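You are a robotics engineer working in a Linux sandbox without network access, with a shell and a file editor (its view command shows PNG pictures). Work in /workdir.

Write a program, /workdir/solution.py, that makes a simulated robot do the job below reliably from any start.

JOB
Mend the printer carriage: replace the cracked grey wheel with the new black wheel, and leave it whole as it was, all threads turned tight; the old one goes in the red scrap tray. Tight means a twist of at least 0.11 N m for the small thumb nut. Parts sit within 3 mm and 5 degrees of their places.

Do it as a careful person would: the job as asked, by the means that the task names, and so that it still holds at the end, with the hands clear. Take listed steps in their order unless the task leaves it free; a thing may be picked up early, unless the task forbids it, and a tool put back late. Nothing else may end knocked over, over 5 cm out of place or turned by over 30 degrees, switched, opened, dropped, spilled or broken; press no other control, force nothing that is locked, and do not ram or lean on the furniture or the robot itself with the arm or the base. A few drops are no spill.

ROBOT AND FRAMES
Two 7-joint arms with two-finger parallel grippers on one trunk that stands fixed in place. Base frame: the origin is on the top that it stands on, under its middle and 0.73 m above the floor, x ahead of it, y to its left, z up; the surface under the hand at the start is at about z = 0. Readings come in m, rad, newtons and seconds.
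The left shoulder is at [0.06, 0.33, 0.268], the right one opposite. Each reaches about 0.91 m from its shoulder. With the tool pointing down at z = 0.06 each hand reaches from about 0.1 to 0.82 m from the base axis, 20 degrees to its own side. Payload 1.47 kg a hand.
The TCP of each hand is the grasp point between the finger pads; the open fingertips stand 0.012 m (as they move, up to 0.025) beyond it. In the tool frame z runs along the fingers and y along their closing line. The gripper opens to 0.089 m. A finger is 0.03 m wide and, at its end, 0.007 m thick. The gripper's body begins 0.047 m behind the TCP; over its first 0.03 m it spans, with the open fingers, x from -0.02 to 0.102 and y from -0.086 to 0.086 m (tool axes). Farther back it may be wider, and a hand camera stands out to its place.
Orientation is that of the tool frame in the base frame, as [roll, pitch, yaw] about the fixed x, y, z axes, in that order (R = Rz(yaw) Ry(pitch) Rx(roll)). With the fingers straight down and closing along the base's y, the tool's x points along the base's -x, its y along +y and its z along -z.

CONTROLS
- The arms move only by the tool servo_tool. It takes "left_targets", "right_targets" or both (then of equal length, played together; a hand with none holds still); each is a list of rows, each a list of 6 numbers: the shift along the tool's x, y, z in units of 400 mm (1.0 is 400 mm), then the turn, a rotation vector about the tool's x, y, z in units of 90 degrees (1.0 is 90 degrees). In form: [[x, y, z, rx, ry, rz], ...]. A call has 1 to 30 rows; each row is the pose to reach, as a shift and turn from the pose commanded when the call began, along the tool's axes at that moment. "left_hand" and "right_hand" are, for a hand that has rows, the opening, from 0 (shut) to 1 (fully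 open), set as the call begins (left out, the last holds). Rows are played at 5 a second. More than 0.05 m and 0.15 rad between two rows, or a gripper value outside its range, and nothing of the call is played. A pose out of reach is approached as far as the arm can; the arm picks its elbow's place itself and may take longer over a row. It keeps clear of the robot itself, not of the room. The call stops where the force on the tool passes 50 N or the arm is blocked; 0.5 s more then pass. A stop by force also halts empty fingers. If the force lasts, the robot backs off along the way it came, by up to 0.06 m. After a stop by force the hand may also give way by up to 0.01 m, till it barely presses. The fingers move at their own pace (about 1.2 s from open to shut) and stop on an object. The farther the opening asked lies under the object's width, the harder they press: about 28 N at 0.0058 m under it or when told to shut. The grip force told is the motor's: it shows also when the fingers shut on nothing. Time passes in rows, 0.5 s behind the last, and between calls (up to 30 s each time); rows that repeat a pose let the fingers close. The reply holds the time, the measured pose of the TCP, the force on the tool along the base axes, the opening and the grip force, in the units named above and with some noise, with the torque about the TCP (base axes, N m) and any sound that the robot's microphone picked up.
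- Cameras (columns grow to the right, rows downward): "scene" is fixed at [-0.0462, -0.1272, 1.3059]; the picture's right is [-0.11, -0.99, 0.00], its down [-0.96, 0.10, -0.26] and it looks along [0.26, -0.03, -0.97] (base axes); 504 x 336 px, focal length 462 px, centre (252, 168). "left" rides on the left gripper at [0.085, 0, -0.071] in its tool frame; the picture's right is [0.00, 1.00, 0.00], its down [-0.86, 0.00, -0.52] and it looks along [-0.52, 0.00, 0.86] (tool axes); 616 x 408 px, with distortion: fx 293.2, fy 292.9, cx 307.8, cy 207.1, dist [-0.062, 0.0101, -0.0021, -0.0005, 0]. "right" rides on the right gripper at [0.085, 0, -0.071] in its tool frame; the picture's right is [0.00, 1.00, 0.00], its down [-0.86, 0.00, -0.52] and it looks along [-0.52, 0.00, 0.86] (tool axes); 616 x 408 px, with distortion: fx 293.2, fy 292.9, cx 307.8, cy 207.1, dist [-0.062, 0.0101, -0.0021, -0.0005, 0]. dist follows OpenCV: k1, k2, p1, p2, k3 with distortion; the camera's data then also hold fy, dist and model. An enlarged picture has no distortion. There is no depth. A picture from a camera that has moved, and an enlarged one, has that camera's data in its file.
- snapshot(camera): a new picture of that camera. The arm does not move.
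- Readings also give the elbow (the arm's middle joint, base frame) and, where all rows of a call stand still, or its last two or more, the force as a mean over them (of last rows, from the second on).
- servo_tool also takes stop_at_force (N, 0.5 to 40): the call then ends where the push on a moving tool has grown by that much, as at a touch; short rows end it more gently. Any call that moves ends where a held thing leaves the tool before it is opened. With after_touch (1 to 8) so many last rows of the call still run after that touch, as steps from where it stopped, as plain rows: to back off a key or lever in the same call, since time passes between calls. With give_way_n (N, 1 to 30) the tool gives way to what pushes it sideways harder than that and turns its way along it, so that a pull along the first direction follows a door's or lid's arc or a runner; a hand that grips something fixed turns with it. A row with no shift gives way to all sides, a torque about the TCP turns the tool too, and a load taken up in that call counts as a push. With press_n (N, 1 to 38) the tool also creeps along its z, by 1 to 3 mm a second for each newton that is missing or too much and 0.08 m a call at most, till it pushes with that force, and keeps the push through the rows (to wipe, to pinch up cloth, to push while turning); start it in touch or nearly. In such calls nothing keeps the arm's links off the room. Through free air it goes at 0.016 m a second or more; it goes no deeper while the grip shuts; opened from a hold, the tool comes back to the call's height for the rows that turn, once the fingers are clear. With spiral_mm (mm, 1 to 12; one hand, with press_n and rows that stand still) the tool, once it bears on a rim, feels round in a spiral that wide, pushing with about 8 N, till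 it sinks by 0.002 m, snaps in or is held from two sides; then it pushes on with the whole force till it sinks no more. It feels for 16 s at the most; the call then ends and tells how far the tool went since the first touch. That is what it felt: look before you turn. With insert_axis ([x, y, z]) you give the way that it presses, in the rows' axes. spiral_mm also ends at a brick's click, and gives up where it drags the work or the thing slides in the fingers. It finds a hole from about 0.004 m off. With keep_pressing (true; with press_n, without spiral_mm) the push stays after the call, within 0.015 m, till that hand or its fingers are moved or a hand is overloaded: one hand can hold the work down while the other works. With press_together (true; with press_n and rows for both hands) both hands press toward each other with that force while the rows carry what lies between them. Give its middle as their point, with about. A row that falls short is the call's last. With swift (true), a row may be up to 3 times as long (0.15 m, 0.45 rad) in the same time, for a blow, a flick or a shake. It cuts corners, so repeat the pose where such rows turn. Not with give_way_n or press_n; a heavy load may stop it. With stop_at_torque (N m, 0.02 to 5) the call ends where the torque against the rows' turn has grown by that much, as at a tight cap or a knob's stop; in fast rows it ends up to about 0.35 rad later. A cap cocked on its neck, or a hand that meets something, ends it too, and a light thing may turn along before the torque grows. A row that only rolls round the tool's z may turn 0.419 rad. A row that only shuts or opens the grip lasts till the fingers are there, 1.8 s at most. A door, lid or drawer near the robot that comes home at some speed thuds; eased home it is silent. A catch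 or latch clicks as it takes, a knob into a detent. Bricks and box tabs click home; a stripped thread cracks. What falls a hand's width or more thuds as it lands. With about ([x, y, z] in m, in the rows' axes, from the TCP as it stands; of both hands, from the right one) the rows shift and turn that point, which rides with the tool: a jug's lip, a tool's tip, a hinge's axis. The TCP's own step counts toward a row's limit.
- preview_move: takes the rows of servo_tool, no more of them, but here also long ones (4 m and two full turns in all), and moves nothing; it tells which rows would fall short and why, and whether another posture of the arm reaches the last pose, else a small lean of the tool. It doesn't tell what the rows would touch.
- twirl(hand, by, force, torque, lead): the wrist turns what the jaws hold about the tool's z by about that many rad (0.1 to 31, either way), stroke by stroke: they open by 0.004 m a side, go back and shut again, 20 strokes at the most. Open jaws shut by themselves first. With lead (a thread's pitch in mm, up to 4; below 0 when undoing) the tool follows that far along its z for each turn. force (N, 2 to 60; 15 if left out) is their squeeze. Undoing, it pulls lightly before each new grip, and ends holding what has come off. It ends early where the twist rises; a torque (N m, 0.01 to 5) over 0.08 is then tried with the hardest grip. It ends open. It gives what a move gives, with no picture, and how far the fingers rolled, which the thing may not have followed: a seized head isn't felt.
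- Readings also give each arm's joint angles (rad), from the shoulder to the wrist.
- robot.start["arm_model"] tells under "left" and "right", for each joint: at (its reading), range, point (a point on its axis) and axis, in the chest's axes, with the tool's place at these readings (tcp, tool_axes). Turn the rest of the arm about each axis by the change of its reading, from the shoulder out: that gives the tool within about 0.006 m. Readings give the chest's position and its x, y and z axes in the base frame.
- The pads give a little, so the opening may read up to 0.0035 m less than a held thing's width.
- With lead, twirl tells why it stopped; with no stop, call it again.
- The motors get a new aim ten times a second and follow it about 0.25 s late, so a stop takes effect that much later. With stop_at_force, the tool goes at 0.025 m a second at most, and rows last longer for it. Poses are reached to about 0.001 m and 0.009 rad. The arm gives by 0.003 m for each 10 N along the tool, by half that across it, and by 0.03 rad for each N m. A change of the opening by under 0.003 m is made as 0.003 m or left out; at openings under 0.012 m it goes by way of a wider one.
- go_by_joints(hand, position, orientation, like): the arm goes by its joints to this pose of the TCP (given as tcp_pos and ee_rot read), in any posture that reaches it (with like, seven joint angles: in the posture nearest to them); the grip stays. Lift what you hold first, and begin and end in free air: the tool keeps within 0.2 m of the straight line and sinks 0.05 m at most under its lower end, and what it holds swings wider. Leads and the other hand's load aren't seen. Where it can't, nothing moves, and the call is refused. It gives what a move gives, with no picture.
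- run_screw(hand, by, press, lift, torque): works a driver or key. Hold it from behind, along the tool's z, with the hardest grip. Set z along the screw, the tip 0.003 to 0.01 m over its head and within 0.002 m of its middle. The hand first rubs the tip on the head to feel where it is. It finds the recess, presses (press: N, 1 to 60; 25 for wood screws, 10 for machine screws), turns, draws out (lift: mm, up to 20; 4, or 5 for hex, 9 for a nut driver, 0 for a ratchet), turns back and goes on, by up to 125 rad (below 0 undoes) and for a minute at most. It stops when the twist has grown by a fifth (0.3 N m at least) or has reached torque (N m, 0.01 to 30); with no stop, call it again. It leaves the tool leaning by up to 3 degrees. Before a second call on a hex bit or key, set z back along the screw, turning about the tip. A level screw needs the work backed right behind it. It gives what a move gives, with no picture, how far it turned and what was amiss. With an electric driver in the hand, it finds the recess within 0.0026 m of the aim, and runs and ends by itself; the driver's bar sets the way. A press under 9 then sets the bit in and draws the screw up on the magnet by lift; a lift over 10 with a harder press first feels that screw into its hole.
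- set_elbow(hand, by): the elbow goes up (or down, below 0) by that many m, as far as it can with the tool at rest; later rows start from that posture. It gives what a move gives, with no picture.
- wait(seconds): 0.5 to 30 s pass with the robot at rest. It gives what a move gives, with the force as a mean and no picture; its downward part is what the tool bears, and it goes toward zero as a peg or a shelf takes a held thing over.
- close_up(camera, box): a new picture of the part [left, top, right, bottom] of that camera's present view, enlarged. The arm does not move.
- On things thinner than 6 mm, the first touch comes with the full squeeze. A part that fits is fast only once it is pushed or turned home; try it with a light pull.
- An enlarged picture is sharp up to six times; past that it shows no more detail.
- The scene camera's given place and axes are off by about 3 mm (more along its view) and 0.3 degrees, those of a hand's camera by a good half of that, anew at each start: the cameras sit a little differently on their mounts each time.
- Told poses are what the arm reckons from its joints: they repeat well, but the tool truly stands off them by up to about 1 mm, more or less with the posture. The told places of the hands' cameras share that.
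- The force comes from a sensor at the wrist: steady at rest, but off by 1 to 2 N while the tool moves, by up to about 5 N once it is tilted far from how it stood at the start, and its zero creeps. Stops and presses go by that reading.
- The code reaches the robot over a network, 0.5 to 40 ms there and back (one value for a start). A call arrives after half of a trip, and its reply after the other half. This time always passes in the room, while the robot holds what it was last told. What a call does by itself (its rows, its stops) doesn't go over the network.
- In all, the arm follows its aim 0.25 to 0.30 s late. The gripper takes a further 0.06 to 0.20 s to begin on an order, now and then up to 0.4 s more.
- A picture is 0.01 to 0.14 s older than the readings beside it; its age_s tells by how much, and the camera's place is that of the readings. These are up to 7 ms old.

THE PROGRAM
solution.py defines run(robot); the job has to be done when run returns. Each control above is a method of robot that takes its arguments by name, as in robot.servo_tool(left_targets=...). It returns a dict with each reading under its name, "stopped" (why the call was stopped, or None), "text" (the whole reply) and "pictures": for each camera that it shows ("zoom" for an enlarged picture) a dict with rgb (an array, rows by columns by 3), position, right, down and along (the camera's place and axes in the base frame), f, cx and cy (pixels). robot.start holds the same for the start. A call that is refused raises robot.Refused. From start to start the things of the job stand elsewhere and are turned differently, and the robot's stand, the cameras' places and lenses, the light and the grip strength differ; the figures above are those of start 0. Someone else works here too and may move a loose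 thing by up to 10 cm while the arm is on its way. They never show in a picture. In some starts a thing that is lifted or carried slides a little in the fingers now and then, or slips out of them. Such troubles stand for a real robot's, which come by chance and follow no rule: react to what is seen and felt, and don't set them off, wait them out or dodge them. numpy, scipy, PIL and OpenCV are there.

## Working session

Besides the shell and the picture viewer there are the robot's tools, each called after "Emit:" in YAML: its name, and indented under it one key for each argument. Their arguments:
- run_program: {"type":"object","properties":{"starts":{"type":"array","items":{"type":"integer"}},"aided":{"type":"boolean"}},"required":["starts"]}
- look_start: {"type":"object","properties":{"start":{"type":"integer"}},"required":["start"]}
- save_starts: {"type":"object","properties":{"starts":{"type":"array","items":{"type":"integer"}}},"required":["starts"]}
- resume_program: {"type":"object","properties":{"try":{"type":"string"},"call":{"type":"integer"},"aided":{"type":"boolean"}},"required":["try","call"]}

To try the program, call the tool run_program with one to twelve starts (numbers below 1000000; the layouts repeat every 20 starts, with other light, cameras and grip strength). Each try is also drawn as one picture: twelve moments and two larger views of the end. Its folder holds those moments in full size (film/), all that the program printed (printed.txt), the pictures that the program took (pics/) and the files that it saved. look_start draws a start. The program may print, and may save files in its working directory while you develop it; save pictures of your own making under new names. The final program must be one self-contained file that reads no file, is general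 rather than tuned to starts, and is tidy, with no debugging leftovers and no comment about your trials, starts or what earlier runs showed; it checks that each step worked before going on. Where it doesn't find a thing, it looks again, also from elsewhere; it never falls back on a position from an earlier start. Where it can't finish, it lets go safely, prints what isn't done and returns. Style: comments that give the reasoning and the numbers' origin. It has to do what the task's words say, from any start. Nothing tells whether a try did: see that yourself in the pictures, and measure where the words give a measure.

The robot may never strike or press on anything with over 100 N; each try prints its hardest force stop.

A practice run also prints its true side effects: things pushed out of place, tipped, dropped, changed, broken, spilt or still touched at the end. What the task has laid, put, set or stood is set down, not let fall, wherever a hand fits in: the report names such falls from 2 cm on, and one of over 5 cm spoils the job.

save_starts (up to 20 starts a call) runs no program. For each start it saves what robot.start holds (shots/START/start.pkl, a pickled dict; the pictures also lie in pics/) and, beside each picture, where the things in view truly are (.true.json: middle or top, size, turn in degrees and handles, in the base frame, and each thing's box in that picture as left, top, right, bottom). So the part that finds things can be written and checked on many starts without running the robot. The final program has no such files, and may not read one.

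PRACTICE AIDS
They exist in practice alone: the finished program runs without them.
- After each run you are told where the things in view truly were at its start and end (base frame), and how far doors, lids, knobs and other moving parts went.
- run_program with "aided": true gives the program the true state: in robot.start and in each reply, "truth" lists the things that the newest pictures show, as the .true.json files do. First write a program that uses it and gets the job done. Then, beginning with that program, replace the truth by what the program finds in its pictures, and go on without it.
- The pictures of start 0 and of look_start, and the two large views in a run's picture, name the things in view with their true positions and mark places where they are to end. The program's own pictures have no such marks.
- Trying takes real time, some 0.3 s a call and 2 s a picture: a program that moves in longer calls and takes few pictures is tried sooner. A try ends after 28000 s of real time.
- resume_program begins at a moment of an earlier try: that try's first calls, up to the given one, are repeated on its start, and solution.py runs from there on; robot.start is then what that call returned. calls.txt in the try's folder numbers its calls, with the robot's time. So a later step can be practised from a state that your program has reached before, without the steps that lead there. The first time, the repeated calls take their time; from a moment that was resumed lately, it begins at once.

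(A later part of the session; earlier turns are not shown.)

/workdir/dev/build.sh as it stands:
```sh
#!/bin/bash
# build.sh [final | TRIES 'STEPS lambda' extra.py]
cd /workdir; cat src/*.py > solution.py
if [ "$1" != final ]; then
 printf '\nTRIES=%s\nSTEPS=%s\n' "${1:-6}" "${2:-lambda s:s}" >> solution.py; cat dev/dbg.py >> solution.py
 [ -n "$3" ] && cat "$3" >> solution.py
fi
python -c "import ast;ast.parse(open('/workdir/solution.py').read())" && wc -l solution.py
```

```bash
cd /workdir && sed -i 's/\btrial\b/variant/g' src/*.py && dev/build.sh final && awk 'length>126{print FILENAME":"FNR": "length": "$0}' src/*.py | cut -c1-200; grep -n "#" solution.py | wc -l; grep -n -i -E "\b(practice|runs? showed|was seen to|turned out|I |we )\b" solution.py | head
```

```text
2338 solution.py
src/c_room.py:68: 127:         trunk = column + [(shoulder + k * upper + side * axes[1], 0.055) for k in (0, 0.2, 0.4) for side in (-0.065, 0, 0.065)]
src/e_survey.py:274: 127:             bare |= thing.gap_to(np.dstack([grid, np.full(bare.shape, 0.005)])) < max(0.025, 0.45 * thing.blocks[..., 2].max())
src/g_arm.py:162: 128:         reply = self.call("twirl", hand=self.name, by=by, force=force, torque=torque, lead=float(np.copysign(1000 * PITCH, by)))
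src/g_arm.py:187: 131:         """The tool poses that are clear, also up to `rise` farther back, with the other arm at rest; roomy and near ones first."""
src/g_arm.py:311: 134:         aside = [at(here + k * (self.kinematics.forward(self.rest_joints)[0] - here), z) for k in (0.6, 0.3, 0) for z in (0.29, 0.22)]
src/i_bench.py:118: 128:                 fits.append((support - 0.1 * (lying == "on its side"), lying, tuple(pose)))  # of many tries, one fits by chance
src/i_bench.py:182: 132:             again = any(np.linalg.norm((found - first)[:2]) < 0.006 and abs(np.sin((found - first)[5])) < 0.25 for first in on_side)
src/i_bench.py:313: 127:         for index, z, beside in ((3, 0.21, 0.07), (3, 0.15, 0), (13, 0.15, 0), (25, 0.15, 0), (35, 0.15, 0), (35, 0.21, 0.07)):
src/j_job.py:25: 131:         steps += [(f"put on the {part.name}", functools.partial(self.put_on, part)) for part in (self.new, self.plate, *self.nuts)]
src/j_job.py:249: 128:         return [pose for pose in nearby_poses(self.carriage.pose, 0.05, 0.5) if not on_robot(pose[None, :2], self.feet, 0.15)[0]
src/j_job.py:255: 127:         near = [self.home] + [pose for pose in nearby_poses(self.home, 0.015, 0.17) if same_place(pose, self.home, 0.03, 0.36)]
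src/j_job.py:264: 128:         """Plans for holding the carriage, roomy ones first. An arm that gets at the wheel and the tray is the better worker."""
src/j_job.py:270: 132:             plans += [(plan.merit + bonus + plan.roomy, plan) for plan in plan_holds(arm, self.carriage, self.carriage.pose, swing)]
src/j_job.py:467: 129:             position, frame = self.approach(self.carriage, lambda: self.grasps(self.arm, part, self.on_stud(part)), part.opening)
src/j_job.py:482: 135:         shades = [tyre_shade(view, upright_pose(spot, spot[2])) for spot in placed(self.carriage.pose, np.c_[STUDS, [WHEEL_SEAT] * 3])]
163
408:    x, y = (MAP_LOW[i] + (np.arange(MAP_SHAPE[i] * FINE) + 0.5) * MAP_CELL / FINE for i in (0, 1))
```

Emit:
run_program:
  starts: [200,201,202,203,204,205,206,207,208,209,210,211]
  aided: false

```text
start 200: the program ran to its end; ended at 1162 s after 616 calls; force stops 0; side effects: none; picture: runs/037_start200/film.png
truly, at the start (base frame, m): print head middle [0.306, -0.086, 0.044], turned -32.0 degrees; black wheel middle [0.097, 0.053, 0.005], turned -124.0 degrees; black wheel middle [0.3, -0.044, 0.059], turned -32.0 degrees; black wheel middle [0.347, -0.073, 0.059], turned -32.0 degrees; back plate middle [0.312, -0.077, 0.07], turned -32.0 degrees; small thumb nut middle [0.3, -0.095, 0.084], turned -32.0 degrees; small thumb nut middle [0.3, -0.044, 0.084], turned -32.0 degrees; small thumb nut middle [0.347, -0.073, 0.084], turned -32.0 degrees; cracked grey wheel middle [0.3, -0.095, 0.059], turned -32.0 degrees; red scrap tray top [0.302, -0.234, 0.004], turned 37.0 degrees; leaflet middle [0.562, -0.246, 0.133], turned -100.0 degrees; red scrap tray middle [0.302, -0.234, 0.012], turned 37.0 degrees;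 resin pawn middle [0.37, 0.27, 0.022], turned 180.0 degrees; resin bishop middle [0.445, 0.27, 0.028], turned 180.0 degrees; corner post middle [0.305, 0.295, 0.035], turned -90.0 degrees; brown flat box left back ear middle [0.395, -0.588, 0.002], turned to 0.0 degrees (shut 90.0, open 0.0)
truly, at the end (base frame, m): print head middle [0.314, -0.097, 0.044], turned -33.0 degrees; black wheel middle [0.308, -0.107, 0.059], turned -21.0 degrees; black wheel middle [0.309, -0.055, 0.059], turned -32.0 degrees; black wheel middle [0.355, -0.086, 0.059], turned -32.0 degrees; back plate middle [0.321, -0.089, 0.07], turned -32.0 degrees; small thumb nut middle [0.309, -0.107, 0.084], turned 114.0 degrees; small thumb nut middle [0.308, -0.055, 0.084], turned -173.0 degrees; small thumb nut middle [0.355, -0.086, 0.084], turned -139.0 degrees; cracked grey wheel middle [0.303, -0.235, 0.009], turned -18.0 degrees; red scrap tray top [0.302, -0.234, 0.004], turned 37.0 degrees; corner post middle [0.305, 0.36, 0.035], turned 0.0 degrees; mold base middle [0.37, 0.53, 0.049], turned -90.0 degrees; top frame middle [0.23, 0.53, 0.016], turned -90.0 degrees; corner post middle [0.24, 0.36, 0.035], turned 90.0 degrees; brown flat box left side middle [0.283, -0.588, 0.002], turned to 0.0 degrees (shut 90.0, open 0.0); leaflet middle [0.589, 0.53, 0.133], turned -90.0 degrees
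truly, parts that move: brown flat box left back ear turns from 90 (shut) to 0 (open) degrees: 0 at the start, 0 to 0 on the way, 0 at the end; brown flat box left side turns from 90 (shut) to 0 (open) degrees: 0 at the start, 0 to 0 on the way, 0 at the end; brown flat box left front ear turns from 90 (shut) to 0 (open) degrees: -0 at the start, -0 to -0 on the way, -0 at the end; brown flat box left lid wing turns from 90 (shut) to 0 (open) degrees: 0 at the start, 0 to 0 on the way, 0 at the end
The new wheel is on, the nuts are tight, and the old wheel is in the tray.

start 201: the program ran to its end; ended at 1175 s after 627 calls; force stops 0; side effects: none; picture: runs/037_start201/film.png
truly, at the start (base frame, m): print head middle [0.21, -0.011, 0.044], turned -49.0 degrees; black wheel middle [0.333, -0.068, 0.005], turned 130.0 degrees; black wheel middle [0.216, 0.031, 0.059], turned -49.0 degrees; back plate middle [0.218, -0.004, 0.07], turned -49.0 degrees; small thumb nut middle [0.202, -0.018, 0.084], turned -49.0 degrees; small thumb nut middle [0.216, 0.031, 0.084], turned -49.0 degrees; small thumb nut middle [0.253, -0.011, 0.084], turned -49.0 degrees; cracked grey wheel middle [0.202, -0.018, 0.059], turned -49.0 degrees; red scrap tray top [0.336, -0.215, 0.004], turned 67.0 degrees; leaflet middle [0.559, -0.177, 0.133], turned -91.0 degrees; red scrap tray middle [0.336, -0.215, 0.012], turned 67.0 degrees; resin bishop middle [0.445, 0.27, 0.028], turned 180.0 degrees; resin pawn middle [0.37, 0.27, 0.022], turned 180.0 degrees; resin rook middle [0.425, 0.345, 0.025], turned 180.0 degrees; brown flat box left back ear middle [0.395, -0.588, 0.002], turned to 0.0 degrees (shut 90.0, open 0.0)
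truly, at the end (base frame, m): print head middle [0.21, -0.012, 0.044], turned -49.0 degrees; black wheel middle [0.202, -0.019, 0.059], turned 142.0 degrees; black wheel middle [0.216, 0.03, 0.059], turned -49.0 degrees; black wheel middle [0.253, -0.012, 0.059], turned -49.0 degrees; back plate middle [0.218, -0.005, 0.07], turned -48.0 degrees; small thumb nut middle [0.202, -0.019, 0.084], turned 118.0 degrees; small thumb nut middle [0.216, 0.03, 0.084], turned 172.0 degrees; small thumb nut middle [0.253, -0.012, 0.084], turned 110.0 degrees; cracked grey wheel middle [0.337, -0.217, 0.009], turned -60.0 degrees; red scrap tray top [0.336, -0.215, 0.004], turned 67.0 degrees; corner post middle [0.305, 0.36, 0.035], turned 0.0 degrees; mold base middle [0.37, 0.53, 0.049], turned -90.0 degrees; top frame middle [0.23, 0.53, 0.016], turned -90.0 degrees; corner post middle [0.24, 0.36, 0.035], turned 90.0 degrees; brown flat box left side middle [0.283, -0.588, 0.002], turned to 0.0 degrees (shut 90.0, open 0.0); leaflet middle [0.589, 0.53, 0.133], turned -90.0 degrees
truly, parts that move: brown flat box left back ear turns from 90 (shut) to 0 (open) degrees: 0 at the start, 0 to 0 on the way, 0 at the end; brown flat box left side turns from 90 (shut) to 0 (open) degrees: 0 at the start, 0 to 0 on the way, 0 at the end; brown flat box left front ear turns from 90 (shut) to 0 (open) degrees: -0 at the start, -0 to -0 on the way, -0 at the end; brown flat box left lid wing turns from 90 (shut) to 0 (open) degrees: 0 at the start, 0 to 0 on the way, 0 at the end; brown flat box back wall turns from 90 (shut) to 0 (open) degrees: -0 at the start, -0 to -0 on the way, -0 at the end
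The new wheel is on, the nuts are tight, and the old wheel is in the tray.

start 202: the program ran to its end; ended at 1216 s after 640 calls; force stops 0; side effects: none; picture: runs/037_start202/film.png
truly, at the start (base frame, m): print head middle [0.552, -0.031, 0.044], turned 169.0 degrees; black wheel middle [0.396, -0.046, 0.005], turned 87.0 degrees; black wheel middle [0.573, -0.068, 0.059], turned 169.0 degrees; black wheel middle [0.518, -0.057, 0.059], turned 169.0 degrees; back plate middle [0.55, -0.042, 0.07], turned 169.0 degrees; small thumb nut middle [0.554, -0.02, 0.084], turned 169.0 degrees; small thumb nut middle [0.573, -0.068, 0.084], turned 169.0 degrees; small thumb nut middle [0.518, -0.057, 0.084], turned 169.0 degrees; cracked grey wheel middle [0.554, -0.02, 0.059], turned 169.0 degrees; red scrap tray top [0.272, 0.004, 0.004], turned -1.0 degrees; leaflet middle [0.368, -0.259, 0.133], turned 176.0 degrees; red scrap tray middle [0.272, 0.004, 0.012], turned -1.0 degrees
truly, at the end (base frame, m): print head middle [0.552, -0.03, 0.044], turned 168.0 degrees; black wheel middle [0.554, -0.02, 0.059], turned -22.0 degrees; black wheel middle [0.573, -0.067, 0.059], turned 169.0 degrees; black wheel middle [0.518, -0.056, 0.059], turned 168.0 degrees; back plate middle [0.55, -0.04, 0.07], turned 168.0 degrees; small thumb nut middle [0.554, -0.019, 0.084], turned -27.0 degrees; small thumb nut middle [0.573, -0.067, 0.084], turned 54.0 degrees; small thumb nut middle [0.518, -0.056, 0.084], turned -45.0 degrees; cracked grey wheel middle [0.272, 0.005, 0.009], turned -68.0 degrees; red scrap tray top [0.272, 0.004, 0.004], turned -1.0 degrees; leaflet middle [0.368, -0.259, 0.133], turned 176.0 degrees
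truly, parts that move: brown flat box left side turns from 90 (shut) to 0 (open) degrees: 0 at the start, 0 to 0 on the way, 0 at the end; brown flat box left back ear turns from 90 (shut) to 0 (open) degrees: 0 at the start, 0 to 0 on the way, 0 at the end; brown flat box left front ear turns from 90 (shut) to 0 (open) degrees: -0 at the start, -0 to -0 on the way, -0 at the end; brown flat box left lid wing turns from 90 (shut) to 0 (open) degrees: 0 at the start, 0 to 0 on the way, 0 at the end
Mishap: the fingers didn't shut on the thumb nut 2.
The new wheel is on, the nuts are tight, and the old wheel is in the tray.

start 203: the program ran to its end; ended at 1180 s after 620 calls; force stops 0; side effects: none; picture: runs/037_start203/film.png
truly, at the start (base frame, m): print head middle [0.346, -0.1, 0.044], turned -128.0 degrees; black wheel middle [0.152, -0.199, 0.005], turned -86.0 degrees; black wheel middle [0.389, -0.098, 0.059], turned -128.0 degrees; black wheel middle [0.354, -0.142, 0.059], turned -128.0 degrees; back plate middle [0.355, -0.107, 0.07], turned -128.0 degrees; small thumb nut middle [0.338, -0.093, 0.084], turned -128.0 degrees; small thumb nut middle [0.389, -0.098, 0.084], turned -128.0 degrees; small thumb nut middle [0.354, -0.142, 0.084], turned -128.0 degrees; cracked grey wheel middle [0.338, -0.093, 0.059], turned -128.0 degrees; red scrap tray top [0.408, -0.26, 0.004], turned -33.0 degrees; resin pawn middle [0.37, 0.17, 0.022], turned 180.0 degrees; resin bishop middle [0.445, 0.17, 0.028], turned 180.0 degrees; corner post middle [0.305, 0.195, 0.035], turned -90.0 degrees; resin rook middle [0.425, 0.245, 0.025], turned 180.0 degrees; corner post middle [0.305, 0.26, 0.035], turned 0.0 degrees; red scrap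 tray middle [0.408, -0.26, 0.012], turned -33.0 degrees
truly, at the end (base frame, m): print head middle [0.347, -0.088, 0.044], turned -122.0 degrees; black wheel middle [0.338, -0.082, 0.059], turned -129.0 degrees; black wheel middle [0.388, -0.081, 0.059], turned -122.0 degrees; black wheel middle [0.359, -0.128, 0.059], turned -122.0 degrees; back plate middle [0.355, -0.094, 0.07], turned -122.0 degrees; small thumb nut middle [0.337, -0.082, 0.084], turned -3.0 degrees; small thumb nut middle [0.389, -0.081, 0.084], turned -35.0 degrees; small thumb nut middle [0.359, -0.129, 0.084], turned 64.0 degrees; cracked grey wheel middle [0.407, -0.261, 0.009], turned -108.0 degrees; red scrap tray top [0.408, -0.26, 0.004], turned -33.0 degrees; mold base middle [0.37, 0.43, 0.049], turned -90.0 degrees; top frame middle [0.23, 0.43, 0.016], turned -90.0 degrees; leaflet middle [0.589, 0.43, 0.133], turned -90.0 degrees; corner post middle [0.305, 0.26, 0.035], turned 0.0 degrees; corner post middle [0.24, 0.26, 0.035], turned 90.0 degrees; brown flat box left side middle [0.283, -0.688, 0.002], turned to 0.0 degrees (shut 90.0, open 0.0)
truly, parts that move: brown flat box left side turns from 90 (shut) to 0 (open) degrees: 0 at the start, 0 to 0 on the way, 0 at the end; brown flat box left back ear turns from 90 (shut) to 0 (open) degrees: 0 at the start, 0 to 0 on the way, 0 at the end; brown flat box left front ear turns from 90 (shut) to 0 (open) degrees: -0 at the start, -0 to -0 on the way, -0 at the end
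The new wheel is on, the nuts are tight, and the old wheel is in the tray.

start 204: the program ran to its end; ended at 1246 s after 651 calls; force stops 0; side effects: none; picture: runs/037_start204/film.png
truly, at the start (base frame, m): print head middle [0.25, -0.293, 0.044], turned -17.0 degrees; black wheel middle [0.293, 0.001, 0.005], turned 81.0 degrees; black wheel middle [0.232, -0.254, 0.059], turned -17.0 degrees; black wheel middle [0.286, -0.271, 0.059], turned -17.0 degrees; back plate middle [0.253, -0.283, 0.07], turned -17.0 degrees; small thumb nut middle [0.246, -0.304, 0.084], turned -17.0 degrees; small thumb nut middle [0.232, -0.254, 0.084], turned -17.0 degrees; small thumb nut middle [0.286, -0.271, 0.084], turned -17.0 degrees; cracked grey wheel middle [0.246, -0.304, 0.059], turned -17.0 degrees; red scrap tray top [0.405, -0.102, 0.004], turned -127.0 degrees; brown flat box left back ear middle [0.395, -0.588, 0.002], turned to 0.0 degrees (shut 90.0, open 0.0); brown flat box left lid wing middle [0.506, -0.598, 0.002], turned to 0.0 degrees (shut 90.0, open 0.0); red scrap tray middle [0.405, -0.102, 0.012], turned -127.0 degrees; leaflet middle [0.59, -0.139, 0.133], turned -90.0 degrees; brown flat box left side middle [0.283, -0.588, 0.002], turned to 0.0 degrees (shut 90.0, open 0.0); brown flat box back wall middle [0.395, -0.7, 0.002], turned to -0.0 degrees (shut 90.0, open 0.0)
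truly, at the end (base frame, m): print head middle [0.25, -0.292, 0.044], turned -17.0 degrees; black wheel middle [0.247, -0.302, 0.059], turned 13.0 degrees; black wheel middle [0.232, -0.253, 0.059], turned -17.0 degrees; black wheel middle [0.286, -0.269, 0.059], turned -18.0 degrees; back plate middle [0.253, -0.282, 0.07], turned -17.0 degrees; small thumb nut middle [0.247, -0.302, 0.084], turned 105.0 degrees; small thumb nut middle [0.232, -0.253, 0.084], turned 79.0 degrees; small thumb nut middle [0.286, -0.269, 0.084], turned 154.0 degrees; cracked grey wheel middle [0.408, -0.102, 0.009], turned 1.0 degrees; red scrap tray top [0.405, -0.102, 0.004], turned -127.0 degrees; corner post middle [0.305, 0.36, 0.035], turned 0.0 degrees; mold base middle [0.37, 0.53, 0.049], turned -90.0 degrees; top frame middle [0.23, 0.53, 0.016], turned -90.0 degrees; corner post middle [0.24, 0.36, 0.035], turned 90.0 degrees; brown flat box left side middle [0.283, -0.588, 0.002], turned to 0.0 degrees (shut 90.0, open 0.0); leaflet middle [0.589, 0.53, 0.133], turned -90.0 degrees
truly, parts that move: brown flat box left back ear turns from 90 (shut) to 0 (open) degrees: 0 at the start, 0 to 0 on the way, 0 at the end; brown flat box left lid wing turns from 90 (shut) to 0 (open) degrees: 0 at the start, 0 to 0 on the way, 0 at the end; brown flat box left side turns from 90 (shut) to 0 (open) degrees: 0 at the start, 0 to 0 on the way, 0 at the end; brown flat box back wall turns from 90 (shut) to 0 (open) degrees: -0 at the start, -0 to -0 on the way, -0 at the end; brown flat box left front ear turns from 90 (shut) to 0 (open) degrees: -0 at the start, -0 to -0 on the way, -0 at the end
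The new wheel is on, the nuts are tight, and the old wheel is in the tray.

start 205: the program ran to its end; ended at 1233 s after 645 calls; force stops 0; side effects: none; picture: runs/037_start205/film.png
truly, at the start (base frame, m): print head middle [0.327, -0.181, 0.044], turned -50.0 degrees; black wheel middle [0.261, -0.073, 0.005], turned 63.0 degrees; spacer middle [0.333, -0.139, 0.05], turned -50.0 degrees; black wheel middle [0.333, -0.139, 0.059], turned -50.0 degrees; black wheel middle [0.369, -0.182, 0.059], turned -50.0 degrees; back plate middle [0.335, -0.174, 0.07], turned -50.0 degrees; small thumb nut middle [0.318, -0.188, 0.084], turned -50.0 degrees; small thumb nut middle [0.333, -0.139, 0.084], turned -50.0 degrees; small thumb nut middle [0.369, -0.182, 0.084], turned -50.0 degrees; cracked grey wheel middle [0.318, -0.188, 0.059], turned -50.0 degrees; red scrap tray top [0.274, -0.328, 0.004], turned -152.0 degrees; leaflet middle [0.547, -0.26, 0.133], turned -99.0 degrees; resin bishop middle [0.445, 0.17, 0.028], turned -180.0 degrees; resin pawn middle [0.37, 0.17, 0.022], turned -180.0 degrees; red scrap tray middle [0.274, -0.328, 0.012], turned -152.0 degrees; resin rook middle [0.425, 0.245, 0.025], turned -180.0 degrees
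truly, at the end (base frame, m): print head middle [0.328, -0.18, 0.044], turned -50.0 degrees; black wheel middle [0.32, -0.187, 0.059], turned -48.0 degrees; spacer middle [0.334, -0.138, 0.05], turned -50.0 degrees; black wheel middle [0.334, -0.138, 0.059], turned -50.0 degrees; black wheel middle [0.371, -0.181, 0.059], turned -49.0 degrees; back plate middle [0.336, -0.173, 0.07], turned -49.0 degrees; small thumb nut middle [0.32, -0.187, 0.084], turned -33.0 degrees; small thumb nut middle [0.334, -0.138, 0.084], turned -160.0 degrees; small thumb nut middle [0.371, -0.181, 0.084], turned -96.0 degrees; cracked grey wheel middle [0.275, -0.329, 0.009], turned 30.0 degrees; red scrap tray top [0.274, -0.328, 0.004], turned -152.0 degrees; mold base middle [0.37, 0.43, 0.049], turned -90.0 degrees; top frame middle [0.23, 0.43, 0.016], turned -90.0 degrees; leaflet middle [0.589, 0.43, 0.133], turned -90.0 degrees; red scrap tray middle [0.274, -0.328, 0.012], turned -152.0 degrees; corner post middle [0.305, 0.26, 0.035], turned 0.0 degrees
truly, parts that move: brown flat box left back ear turns from 90 (shut) to 0 (open) degrees: 0 at the start, 0 to 0 on the way, 0 at the end; brown flat box left side turns from 90 (shut) to 0 (open) degrees: 0 at the start, 0 to 0 on the way, 0 at the end; brown flat box left front ear turns from 90 (shut) to 0 (open) degrees: -0 at the start, -0 to -0 on the way, -0 at the end
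The new wheel is on, the nuts are tight, and the old wheel is in the tray.

start 206: the program ran to its end; ended at 1273 s after 682 calls; force stops 0; side effects: none; picture: runs/037_start206/film.png
truly, at the start (base frame, m): print head middle [0.343, -0.162, 0.044], turned -107.0 degrees; black wheel middle [0.12, -0.191, 0.005], turned -140.0 degrees; black wheel middle [0.382, -0.145, 0.059], turned -107.0 degrees; black wheel middle [0.365, -0.198, 0.059], turned -107.0 degrees; back plate middle [0.353, -0.165, 0.07], turned -107.0 degrees; small thumb nut middle [0.332, -0.159, 0.084], turned -107.0 degrees; small thumb nut middle [0.382, -0.145, 0.084], turned -107.0 degrees; small thumb nut middle [0.365, -0.198, 0.084], turned -107.0 degrees; cracked grey wheel middle [0.332, -0.159, 0.059], turned -107.0 degrees; red scrap tray top [0.3, -0.31, 0.004], turned -90.0 degrees; leaflet middle [0.537, -0.102, 0.133], turned -95.0 degrees; red scrap tray middle [0.3, -0.31, 0.012], turned -90.0 degrees; brown flat box left back ear middle [0.395, -0.588, 0.002], turned to 0.0 degrees (shut 90.0, open 0.0); brown flat box left side middle [0.283, -0.588, 0.002], turned to 0.0 degrees (shut 90.0, open 0.0); brown flat box left lid wing middle [0.506, -0.598, 0.002], turned to 0.0 degrees (shut 90.0, open 0.0); brown flat box back wall middle [0.396, -0.7, 0.002], turned to -0.0 degrees (shut 90.0, open 0.0)
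truly, at the end (base frame, m): print head middle [0.342, -0.16, 0.044], turned -107.0 degrees; spacer middle [0.332, -0.158, 0.05], turned -109.0 degrees; black wheel middle [0.332, -0.157, 0.059], turned -151.0 degrees; spacer middle [0.381, -0.143, 0.05], turned -107.0 degrees; black wheel middle [0.381, -0.143, 0.059], turned -107.0 degrees; black wheel middle [0.365, -0.197, 0.059], turned -107.0 degrees; back plate middle [0.352, -0.164, 0.07], turned -107.0 degrees; small thumb nut middle [0.332, -0.157, 0.084], turned 3.0 degrees; small thumb nut middle [0.381, -0.143, 0.084], turned 130.0 degrees; small thumb nut middle [0.365, -0.197, 0.084], turned 17.0 degrees; cracked grey wheel middle [0.3, -0.31, 0.009], turned -76.0 degrees; red scrap tray top [0.3, -0.31, 0.004], turned -90.0 degrees; mold base middle [0.37, 0.53, 0.049], turned -90.0 degrees; top frame middle [0.23, 0.53, 0.016], turned -90.0 degrees; corner post middle [0.24, 0.36, 0.035], turned 90.0 degrees; brown flat box left side middle [0.283, -0.588, 0.002], turned to 0.0 degrees (shut 90.0, open 0.0)
truly, parts that move: brown flat box left back ear turns from 90 (shut) to 0 (open) degrees: 0 at the start, 0 to 0 on the way, 0 at the end; brown flat box left side turns from 90 (shut) to 0 (open) degrees: 0 at the start, 0 to 0 on the way, 0 at the end; brown flat box left lid wing turns from 90 (shut) to 0 (open) degrees: 0 at the start, 0 to 0 on the way, 0 at the end; brown flat box back wall turns from 90 (shut) to 0 (open) degrees: -0 at the start, -0 to -0 on the way, -0 at the end; brown flat box left front ear turns from 90 (shut) to 0 (open) degrees: -0 at the start, -0 to -0 on the way, -0 at the end
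Mishap: no wheel looks greyer than the others.
The new wheel is on, the nuts are tight, and the old wheel is in the tray.

start 207: the program ran to its end; ended at 1267 s after 653 calls; force stops 0; side effects: none; picture: runs/037_start207/film.png
truly, at the start (base frame, m): print head middle [0.2, -0.076, 0.044], turned -55.0 degrees; black wheel middle [0.175, 0.109, 0.005], turned -151.0 degrees; black wheel middle [0.21, -0.035, 0.059], turned -55.0 degrees; black wheel middle [0.242, -0.081, 0.059], turned -55.0 degrees; back plate middle [0.209, -0.07, 0.07], turned -55.0 degrees; small thumb nut middle [0.191, -0.083, 0.084], turned -55.0 degrees; small thumb nut middle [0.21, -0.035, 0.084], turned -55.0 degrees; small thumb nut middle [0.242, -0.081, 0.084], turned -55.0 degrees; cracked grey wheel middle [0.191, -0.083, 0.059], turned -55.0 degrees; red scrap tray top [0.339, -0.182, 0.004], turned 158.0 degrees; leaflet middle [0.52, -0.003, 0.133], turned -93.0 degrees; brown flat box left lid wing middle [0.456, -0.548, 0.002], turned to 0.0 degrees (shut 90.0, open 0.0); brown flat box left back ear middle [0.345, -0.538, 0.002], turned to 0.0 degrees (shut 90.0, open 0.0); red scrap tray middle [0.339, -0.182, 0.012], turned 158.0 degrees; resin bishop middle [0.395, 0.32, 0.028], turned 180.0 degrees; brown flat box lid middle [0.452, -0.65, 0.002], turned to 0.0 degrees (shut 90.0, open 0.0)
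truly, at the end (base frame, m): print head middle [0.199, -0.077, 0.044], turned -55.0 degrees; black wheel middle [0.19, -0.083, 0.059], turned 175.0 degrees; black wheel middle [0.209, -0.036, 0.059], turned -55.0 degrees; black wheel middle [0.241, -0.081, 0.059], turned -55.0 degrees; back plate middle [0.207, -0.071, 0.07], turned -55.0 degrees; small thumb nut middle [0.19, -0.083, 0.084], turned 67.0 degrees; small thumb nut middle [0.209, -0.036, 0.084], turned 40.0 degrees; small thumb nut middle [0.241, -0.081, 0.084], turned -77.0 degrees; cracked grey wheel middle [0.339, -0.183, 0.009], turned -21.0 degrees; red scrap tray top [0.339, -0.182, 0.004], turned 158.0 degrees; corner post middle [0.255, 0.41, 0.035], turned 0.0 degrees; leaflet middle [0.539, 0.58, 0.133], turned -90.0 degrees; resin rook middle [0.375, 0.395, 0.025], turned 180.0 degrees; mold base middle [0.32, 0.58, 0.049], turned -90.0 degrees; brown flat box left back ear middle [0.345, -0.538, 0.002], turned to 0.0 degrees (shut 90.0, open 0.0); corner post middle [0.19, 0.41, 0.035], turned 90.0 degrees
truly, parts that move: brown flat box left lid wing turns from 90 (shut) to 0 (open) degrees: 0 at the start, 0 to 0 on the way, 0 at the end; brown flat box left back ear turns from 90 (shut) to 0 (open) degrees: 0 at the start, 0 to 0 on the way, 0 at the end; brown flat box lid turns from 90 (shut) to 0 (open) degrees: 0 at the start, 0 to 0 on the way, 0 at the end; brown flat box lid flap turns from 90 (shut) to 0 (open) degrees: 0 at the start, 0 to 0 on the way, 0 at the end; brown flat box back wall turns from 90 (shut) to 0 (open) degrees: -0 at the start, -0 to -0 on the way, -0 at the end; brown flat box left side turns from 90 (shut) to 0 (open) degrees: 0 at the start, 0 to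 0 on the way, 0 at the end; brown flat box left front ear turns from 90 (shut) to 0 (open) degrees: -0 at the start, -0 to -0 on the way, -0 at the end
Mishap: the thumb nut 3 slipped out of the fingers.
The new wheel is on, the nuts are tight, and the old wheel is in the tray.

start 208: the program ran to its end; ended at 1242 s after 649 calls; force stops 0; side effects: none; picture: runs/037_start208/film.png
truly, at the start (base frame, m): print head middle [0.284, -0.273, 0.044], turned -66.0 degrees; black wheel middle [0.188, -0.099, 0.005], turned 60.0 degrees; black wheel middle [0.302, -0.235, 0.059], turned -66.0 degrees; black wheel middle [0.325, -0.286, 0.059], turned -66.0 degrees; back plate middle [0.294, -0.269, 0.07], turned -66.0 degrees; small thumb nut middle [0.274, -0.278, 0.084], turned -66.0 degrees; small thumb nut middle [0.302, -0.235, 0.084], turned -66.0 degrees; small thumb nut middle [0.325, -0.286, 0.084], turned -66.0 degrees; cracked grey wheel middle [0.274, -0.278, 0.059], turned -66.0 degrees; leaflet middle [0.517, -0.2, 0.133], turned -95.0 degrees; brown flat box left back ear middle [0.345, -0.638, 0.002], turned to 0.0 degrees (shut 90.0, open 0.0); brown flat box left lid wing middle [0.456, -0.648, 0.002], turned to 0.0 degrees (shut 90.0, open 0.0); brown flat box left side middle [0.233, -0.638, 0.002], turned to 0.0 degrees (shut 90.0, open 0.0); red scrap tray middle [0.16, -0.177, 0.012], turned 96.0 degrees; brown flat box back wall middle [0.345, -0.75, 0.002], turned to -0.0 degrees (shut 90.0, open 0.0); brown flat box lid middle [0.452, -0.75, 0.002], turned to 0.0 degrees (shut 90.0, open 0.0)
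truly, at the end (base frame, m): print head middle [0.287, -0.273, 0.044], turned -66.0 degrees; black wheel middle [0.278, -0.278, 0.059], turned 78.0 degrees; black wheel middle [0.305, -0.235, 0.059], turned -66.0 degrees; black wheel middle [0.328, -0.285, 0.059], turned -67.0 degrees; back plate middle [0.297, -0.269, 0.07], turned -65.0 degrees; small thumb nut middle [0.277, -0.278, 0.084], turned 63.0 degrees; small thumb nut middle [0.305, -0.234, 0.084], turned 102.0 degrees; small thumb nut middle [0.328, -0.285, 0.084], turned 133.0 degrees; cracked grey wheel middle [0.16, -0.177, 0.009], turned 112.0 degrees; red scrap tray top [0.16, -0.178, 0.004], turned 96.0 degrees; leaflet middle [0.539, 0.48, 0.133], turned -90.0 degrees; mold base middle [0.32, 0.48, 0.049], turned -90.0 degrees; top frame middle [0.18, 0.48, 0.016], turned -90.0 degrees; corner post middle [0.255, 0.31, 0.035], turned 0.0 degrees; brown flat box left back ear middle [0.345, -0.638, 0.002], turned to 0.0 degrees (shut 90.0, open 0.0); resin rook middle [0.375, 0.295, 0.025], turned 180.0 degrees
truly, parts that move: brown flat box left back ear turns from 90 (shut) to 0 (open) degrees: 0 at the start, 0 to 0 on the way, 0 at the end; brown flat box left lid wing turns from 90 (shut) to 0 (open) degrees: 0 at the start, 0 to 0 on the way, 0 at the end; brown flat box left side turns from 90 (shut) to 0 (open) degrees: 0 at the start, 0 to 0 on the way, 0 at the end; brown flat box back wall turns from 90 (shut) to 0 (open) degrees: -0 at the start, -0 to -0 on the way, -0 at the end; brown flat box lid turns from 90 (shut) to 0 (open) degrees: 0 at the start, 0 to 0 on the way, 0 at the end; brown flat box left front ear turns from 90 (shut) to 0 (open) degrees: -0 at the start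, -0 to -0 on the way, -0 at the end; brown flat box lid flap turns from 90 (shut) to 0 (open) degrees: 0 at the start, 0 to 0 on the way, 0 at the end
The new wheel is on, the nuts are tight, and the old wheel is in the tray.

start 209: the program ran to its end; ended at 1230 s after 646 calls; force stops 0; side effects: none; picture: runs/037_start209/film.png
truly, at the start (base frame, m): print head middle [0.381, -0.098, 0.044], turned -160.0 degrees; black wheel middle [0.392, 0.041, 0.005], turned -126.0 degrees; spacer middle [0.418, -0.118, 0.05], turned -160.0 degrees; black wheel middle [0.418, -0.118, 0.059], turned -160.0 degrees; black wheel middle [0.365, -0.137, 0.059], turned -160.0 degrees; back plate middle [0.385, -0.108, 0.07], turned -160.0 degrees; small thumb nut middle [0.377, -0.087, 0.084], turned -160.0 degrees; small thumb nut middle [0.418, -0.118, 0.084], turned -160.0 degrees; small thumb nut middle [0.365, -0.137, 0.084], turned -160.0 degrees; cracked grey wheel middle [0.377, -0.087, 0.059], turned -160.0 degrees; red scrap tray top [0.24, -0.087, 0.004], turned -179.0 degrees; brown flat box left lid wing middle [0.506, -0.498, 0.002], turned to 0.0 degrees (shut 90.0, open 0.0); leaflet middle [0.571, 0.011, 0.133], turned -92.0 degrees; brown flat box left back ear middle [0.395, -0.488, 0.002], turned to 0.0 degrees (shut 90.0, open 0.0); brown flat box lid middle [0.503, -0.6, 0.002], turned to 0.0 degrees (shut 90.0, open 0.0); brown flat box back wall middle [0.396, -0.6, 0.002], turned to -0.0 degrees (shut 90.0, open 0.0)
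truly, at the end (base frame, m): print head middle [0.385, -0.1, 0.044], turned -160.0 degrees; spacer middle [0.381, -0.089, 0.05], turned -160.0 degrees; black wheel middle [0.381, -0.089, 0.059], turned 164.0 degrees; spacer middle [0.422, -0.12, 0.05], turned -161.0 degrees; black wheel middle [0.422, -0.12, 0.059], turned -161.0 degrees; black wheel middle [0.369, -0.139, 0.059], turned -161.0 degrees; back plate middle [0.388, -0.11, 0.07], turned -161.0 degrees; small thumb nut middle [0.381, -0.089, 0.084], turned 10.0 degrees; small thumb nut middle [0.422, -0.12, 0.084], turned -15.0 degrees; small thumb nut middle [0.369, -0.139, 0.084], turned 93.0 degrees; cracked grey wheel middle [0.239, -0.088, 0.009], turned -134.0 degrees; red scrap tray top [0.24, -0.087, 0.004], turned -179.0 degrees; corner post middle [0.305, 0.395, 0.035], turned -90.0 degrees; corner post middle [0.24, 0.395, 0.035], turned -90.0 degrees; resin rook middle [0.425, 0.445, 0.025], turned -180.0 degrees; brown flat box left side middle [0.283, -0.488, 0.002], turned to 0.0 degrees (shut 90.0, open 0.0)
truly, parts that move: brown flat box left lid wing turns from 90 (shut) to 0 (open) degrees: 0 at the start, 0 to 0 on the way, 0 at the end; brown flat box left back ear turns from 90 (shut) to 0 (open) degrees: 0 at the start, 0 to 0 on the way, 0 at the end; brown flat box lid turns from 90 (shut) to 0 (open) degrees: 0 at the start, 0 to 0 on the way, 0 at the end; brown flat box back wall turns from 90 (shut) to 0 (open) degrees: -0 at the start, -0 to -0 on the way, -0 at the end; brown flat box left side turns from 90 (shut) to 0 (open) degrees: 0 at the start, 0 to 0 on the way, 0 at the end; brown flat box left front ear turns from 90 (shut) to 0 (open) degrees: -0 at the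 start, -0 to -0 on the way, -0 at the end
Mishap: no hand has a clear way to hold the carriage.
The new wheel is on, the nuts are tight, and the old wheel is in the tray.

start 210: the program ran to its end; ended at 1261 s after 647 calls; force stops 0; side effects: none; picture: runs/037_start210/film.png
truly, at the start (base frame, m): print head middle [0.204, -0.25, 0.044], turned -171.0 degrees; black wheel middle [0.153, 0.046, 0.005], turned 164.0 degrees; black wheel middle [0.182, -0.286, 0.059], turned -171.0 degrees; back plate middle [0.206, -0.261, 0.07], turned -171.0 degrees; small thumb nut middle [0.203, -0.24, 0.084], turned -171.0 degrees; small thumb nut middle [0.237, -0.278, 0.084], turned -171.0 degrees; small thumb nut middle [0.182, -0.286, 0.084], turned -171.0 degrees; cracked grey wheel middle [0.203, -0.24, 0.059], turned -171.0 degrees; red scrap tray top [0.237, -0.093, 0.004], turned -67.0 degrees; leaflet middle [0.511, -0.258, 0.133], turned -102.0 degrees; brown flat box left back ear middle [0.345, -0.638, 0.002], turned to 0.0 degrees (shut 90.0, open 0.0); brown flat box left lid wing middle [0.456, -0.648, 0.002], turned to 0.0 degrees (shut 90.0, open 0.0); brown flat box left side middle [0.233, -0.638, 0.002], turned to 0.0 degrees (shut 90.0, open 0.0); red scrap tray middle [0.237, -0.093, 0.012], turned -67.0 degrees; resin bishop middle [0.395, 0.22, 0.028], turned 180.0 degrees; brown flat box back wall middle [0.345, -0.75, 0.002], turned to -0.0 degrees (shut 90.0, open 0.0)
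truly, at the end (base frame, m): print head middle [0.204, -0.251, 0.044], turned -171.0 degrees; black wheel middle [0.202, -0.24, 0.059], turned 118.0 degrees; black wheel middle [0.237, -0.278, 0.059], turned -179.0 degrees; black wheel middle [0.181, -0.287, 0.059], turned -171.0 degrees; back plate middle [0.205, -0.261, 0.07], turned -171.0 degrees; small thumb nut middle [0.202, -0.24, 0.084], turned 67.0 degrees; small thumb nut middle [0.236, -0.278, 0.084], turned -85.0 degrees; small thumb nut middle [0.181, -0.287, 0.084], turned 67.0 degrees; cracked grey wheel middle [0.237, -0.092, 0.009], turned -110.0 degrees; red scrap tray top [0.237, -0.093, 0.004], turned -67.0 degrees; leaflet middle [0.539, 0.48, 0.133], turned -90.0 degrees; mold base middle [0.32, 0.48, 0.049], turned -90.0 degrees; top frame middle [0.18, 0.48, 0.016], turned -90.0 degrees; corner post middle [0.255, 0.31, 0.035], turned 0.0 degrees; brown flat box left back ear middle [0.345, -0.638, 0.002], turned to 0.0 degrees (shut 90.0, open 0.0); resin rook middle [0.375, 0.295, 0.025], turned 180.0 degrees
truly, parts that move: brown flat box left back ear turns from 90 (shut) to 0 (open) degrees: 0 at the start, 0 to 0 on the way, 0 at the end; brown flat box left lid wing turns from 90 (shut) to 0 (open) degrees: 0 at the start, 0 to 0 on the way, 0 at the end; brown flat box left side turns from 90 (shut) to 0 (open) degrees: 0 at the start, 0 to 0 on the way, 0 at the end; brown flat box back wall turns from 90 (shut) to 0 (open) degrees: -0 at the start, -0 to -0 on the way, -0 at the end; brown flat box lid turns from 90 (shut) to 0 (open) degrees: 0 at the start, 0 to 0 on the way, 0 at the end; brown flat box left front ear turns from 90 (shut) to 0 (open) degrees: -0 at the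 start, -0 to -0 on the way, -0 at the end
Mishap: the fingers didn't shut on the black wheel.
The new wheel is on, the nuts are tight, and the old wheel is in the tray.

start 211: the program ran to its end; ended at 1232 s after 638 calls; force stops 0; side effects: none; picture: runs/037_start211/film.png
truly, at the start (base frame, m): print head middle [0.158, 0.003, 0.044], turned -90.0 degrees; black wheel middle [0.27, -0.062, 0.005], turned -33.0 degrees; back plate middle [0.168, 0.003, 0.07], turned -90.0 degrees; small thumb nut middle [0.147, 0.003, 0.084], turned -90.0 degrees; small thumb nut middle [0.19, 0.031, 0.084], turned -90.0 degrees; small thumb nut middle [0.19, -0.025, 0.084], turned -90.0 degrees; cracked grey wheel middle [0.147, 0.003, 0.059], turned -90.0 degrees; red scrap tray top [0.26, -0.145, 0.004], turned -93.0 degrees; leaflet middle [0.524, -0.094, 0.133], turned -86.0 degrees; red scrap tray middle [0.26, -0.145, 0.012], turned -93.0 degrees; corner post middle [0.305, 0.295, 0.035], turned -90.0 degrees; resin pawn middle [0.37, 0.27, 0.022], turned 180.0 degrees; resin bishop middle [0.445, 0.27, 0.028], turned 180.0 degrees; corner post middle [0.24, 0.295, 0.035], turned -90.0 degrees; corner post middle [0.305, 0.36, 0.035], turned 0.0 degrees; resin rook middle [0.425, 0.345, 0.025], turned 180.0 degrees
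truly, at the end (base frame, m): print head middle [0.157, 0.002, 0.044], turned -90.0 degrees; spacer middle [0.146, 0.002, 0.05], turned -90.0 degrees; black wheel middle [0.146, 0.002, 0.059], turned 158.0 degrees; spacer middle [0.189, 0.03, 0.05], turned -90.0 degrees; black wheel middle [0.189, 0.03, 0.059], turned -90.0 degrees; black wheel middle [0.189, -0.026, 0.059], turned -90.0 degrees; back plate middle [0.167, 0.002, 0.07], turned -90.0 degrees; small thumb nut middle [0.146, 0.002, 0.084], turned 32.0 degrees; small thumb nut middle [0.189, 0.03, 0.084], turned -15.0 degrees; small thumb nut middle [0.189, -0.026, 0.084], turned 152.0 degrees; cracked grey wheel middle [0.26, -0.147, 0.009], turned -72.0 degrees; red scrap tray top [0.26, -0.145, 0.004], turned -93.0 degrees; corner post middle [0.305, 0.36, 0.035], turned 0.0 degrees; mold base middle [0.37, 0.53, 0.049], turned -90.0 degrees; top frame middle [0.23, 0.53, 0.016], turned -90.0 degrees; corner post middle [0.24, 0.36, 0.035], turned 90.0 degrees
truly, parts that move: brown flat box left side turns from 90 (shut) to 0 (open) degrees: 0 at the start, 0 to 0 on the way, 0 at the end; brown flat box left back ear turns from 90 (shut) to 0 (open) degrees: 0 at the start, 0 to 0 on the way, 0 at the end; brown flat box left front ear turns from 90 (shut) to 0 (open) degrees: -0 at the start, -0 to -0 on the way, -0 at the end; brown flat box left lid wing turns from 90 (shut) to 0 (open) degrees: 0 at the start, 0 to 0 on the way, 0 at the end
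The new wheel is on, the nuts are tight, and the old wheel is in the tray.
```

View /workdir/runs/037_start207/film.png

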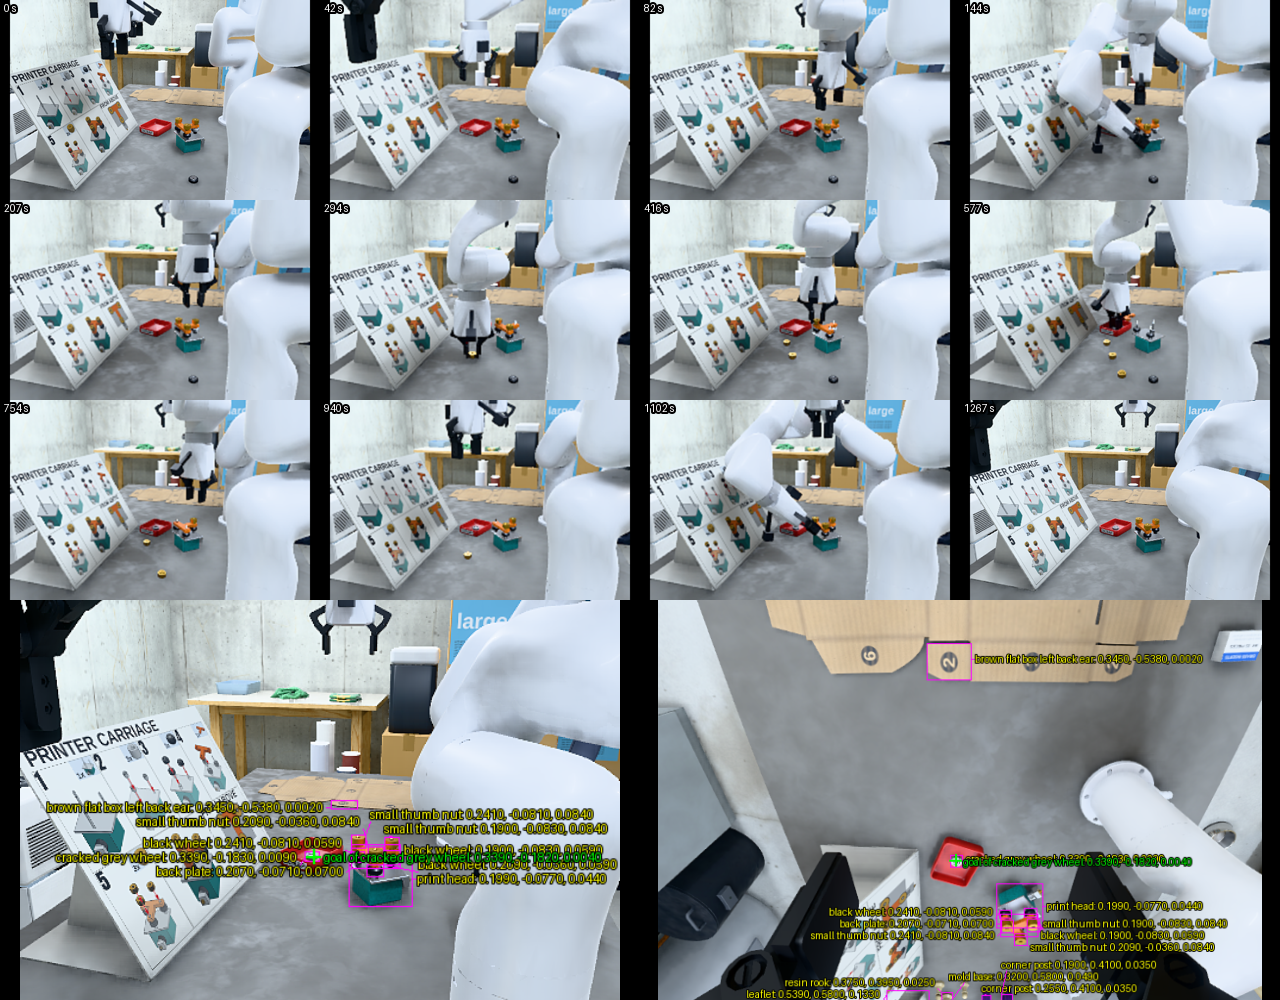

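```bash
cd /workdir && ls runs/037_start207 runs/037_start207/film; head -c 1500 runs/037_start207/calls.txt; echo; grep -n -i -E "\b(two|three|both) (thumb )?nuts|self\.nuts *=|^STUDS|^TIGHT|0\.165|0\.11\b" solution.py; for s in runs/037_start2*; do echo "$s: $(cat $s/printed.txt | tr '\n' '|')"; done; grep -n twirl runs/037_start207/calls.txt | head -30
```

```text
runs/037_start207:
calls.txt
film
film.png
pics
printed.txt
solution.py

runs/037_start207/film:
00_0s.png
01_42s.png
02_82s.png
03_144s.png
04_207s.png
05_294s.png
06_416s.png
07_577s.png
08_754s.png
09_940s.png
10_1102s.png
11_1267s.png
1 1.1 s servo_tool
2 2.1 s servo_tool
3 4.9 s go_by_joints
4 9.8 s go_by_joints
5 10.6 s servo_tool
6 10.6 s snapshot
7 11.6 s servo_tool
8 11.6 s snapshot
9 12.7 s servo_tool
10 12.7 s snapshot
11 13.7 s servo_tool
12 13.8 s snapshot
13 14.7 s servo_tool
14 14.8 s snapshot
15 15.8 s servo_tool
16 15.8 s snapshot
17 16.8 s servo_tool
18 16.8 s snapshot
19 17.8 s servo_tool
20 17.8 s snapshot
21 20.5 s go_by_joints
22 21.3 s servo_tool
23 21.3 s snapshot
24 22.3 s servo_tool
25 22.3 s snapshot
26 23.5 s servo_tool
27 23.5 s snapshot
28 24.5 s servo_tool
29 24.5 s snapshot
30 25.5 s servo_tool
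31 25.5 s snapshot
32 26.5 s servo_tool
33 26.5 s snapshot
34 27.5 s servo_tool
35 27.6 s snapshot
36 28.5 s servo_tool
37 28.6 s snapshot
38 36.5 s servo_tool
39 38.1 s servo_tool
40 38.1 s close_up
41 38.6 s snapshot
42 42.3 s servo_tool
43 42.3 s snapshot
44 43.0 s snapshot
45 49.3 s servo_tool
46 49.3 s close_up
47 49.4 s snapshot
48 51.8 s servo_tool
49 52.5 s servo_tool
50 52.6 s close_up
51 57.4 s go_by_joints
52 59.3 s go_by_joints
53 63.0 s go_by_joints
54 63.8 s servo_tool
55 65.6 s servo_tool
56 65.6 s close_up
57 66.9 s servo_tool
58 69.7 s servo_tool
59 69.7 s close_up
60 71.1 s servo_tool
61 72.1 s servo_tool
62 72.1 s close_up
63 75.4 s servo_tool
64 75.4 s close_up
65 79.1 s servo_tool
66 79.1 s close_up
67 82.3 s servo_tool
68 82.3 s close_up
69 83.6 s servo_tool
70 84.5 s servo_tool
71 84.6 s close_up
72 85.3 s close_up
73 86.3 s servo_tool
74 88.3 s go_by_joints
75 93.0
4:over the wheels, and two thumb nuts clamp it. One hand holds the carriage while the other breaks the nuts loose.
281:                rod_gap(points, (-0.005, 0, 0.11), (-0.20, 0, 0.70), 0.028)]
297:STUDS = np.array([[0.0, 0.0], [-0.028, 0.043], [0.028, 0.043]])
1447:        self.nuts = [Thing(f"thumb nut {stud + 1}", "nut", nut_shapes(), 2 * NUT_RADIUS, seat=NUT_SEAT, stud=stud)
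1726:TIGHT = 0.165  # N m: half as much again as the 0.11 asked for
runs/037_start200: The new wheel is on, the nuts are tight, and the old wheel is in the tray.|
runs/037_start201: The new wheel is on, the nuts are tight, and the old wheel is in the tray.|
runs/037_start202: Mishap: the fingers didn't shut on the thumb nut 2.|The new wheel is on, the nuts are tight, and the old wheel is in the tray.|
runs/037_start203: The new wheel is on, the nuts are tight, and the old wheel is in the tray.|
runs/037_start204: The new wheel is on, the nuts are tight, and the old wheel is in the tray.|
runs/037_start205: The new wheel is on, the nuts are tight, and the old wheel is in the tray.|
runs/037_start206: Mishap: no wheel looks greyer than the others.|The new wheel is on, the nuts are tight, and the old wheel is in the tray.|
runs/037_start207: Mishap: the thumb nut 3 slipped out of the fingers.|The new wheel is on, the nuts are tight, and the old wheel is in the tray.|
runs/037_start208: The new wheel is on, the nuts are tight, and the old wheel is in the tray.|
runs/037_start209: Mishap: no hand has a clear way to hold the carriage.|The new wheel is on, the nuts are tight, and the old wheel is in the tray.|
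runs/037_start210: Mishap: the fingers didn't shut on the black wheel.|The new wheel is on, the nuts are tight, and the old wheel is in the tray.|
runs/037_start211: The new wheel is on, the nuts are tight, and the old wheel is in the tray.|
92:92 123.5 s twirl
98:98 134.5 s twirl
112:112 155.9 s twirl
124:124 173.9 s twirl
586:586 1120.5 s twirl
588:588 1127.5 s twirl
590:590 1134.7 s twirl
592:592 1141.6 s twirl
594:594 1148.8 s twirl
596:596 1162.5 s twirl
604:604 1182.4 s twirl
612:612 1202.7 s twirl
```

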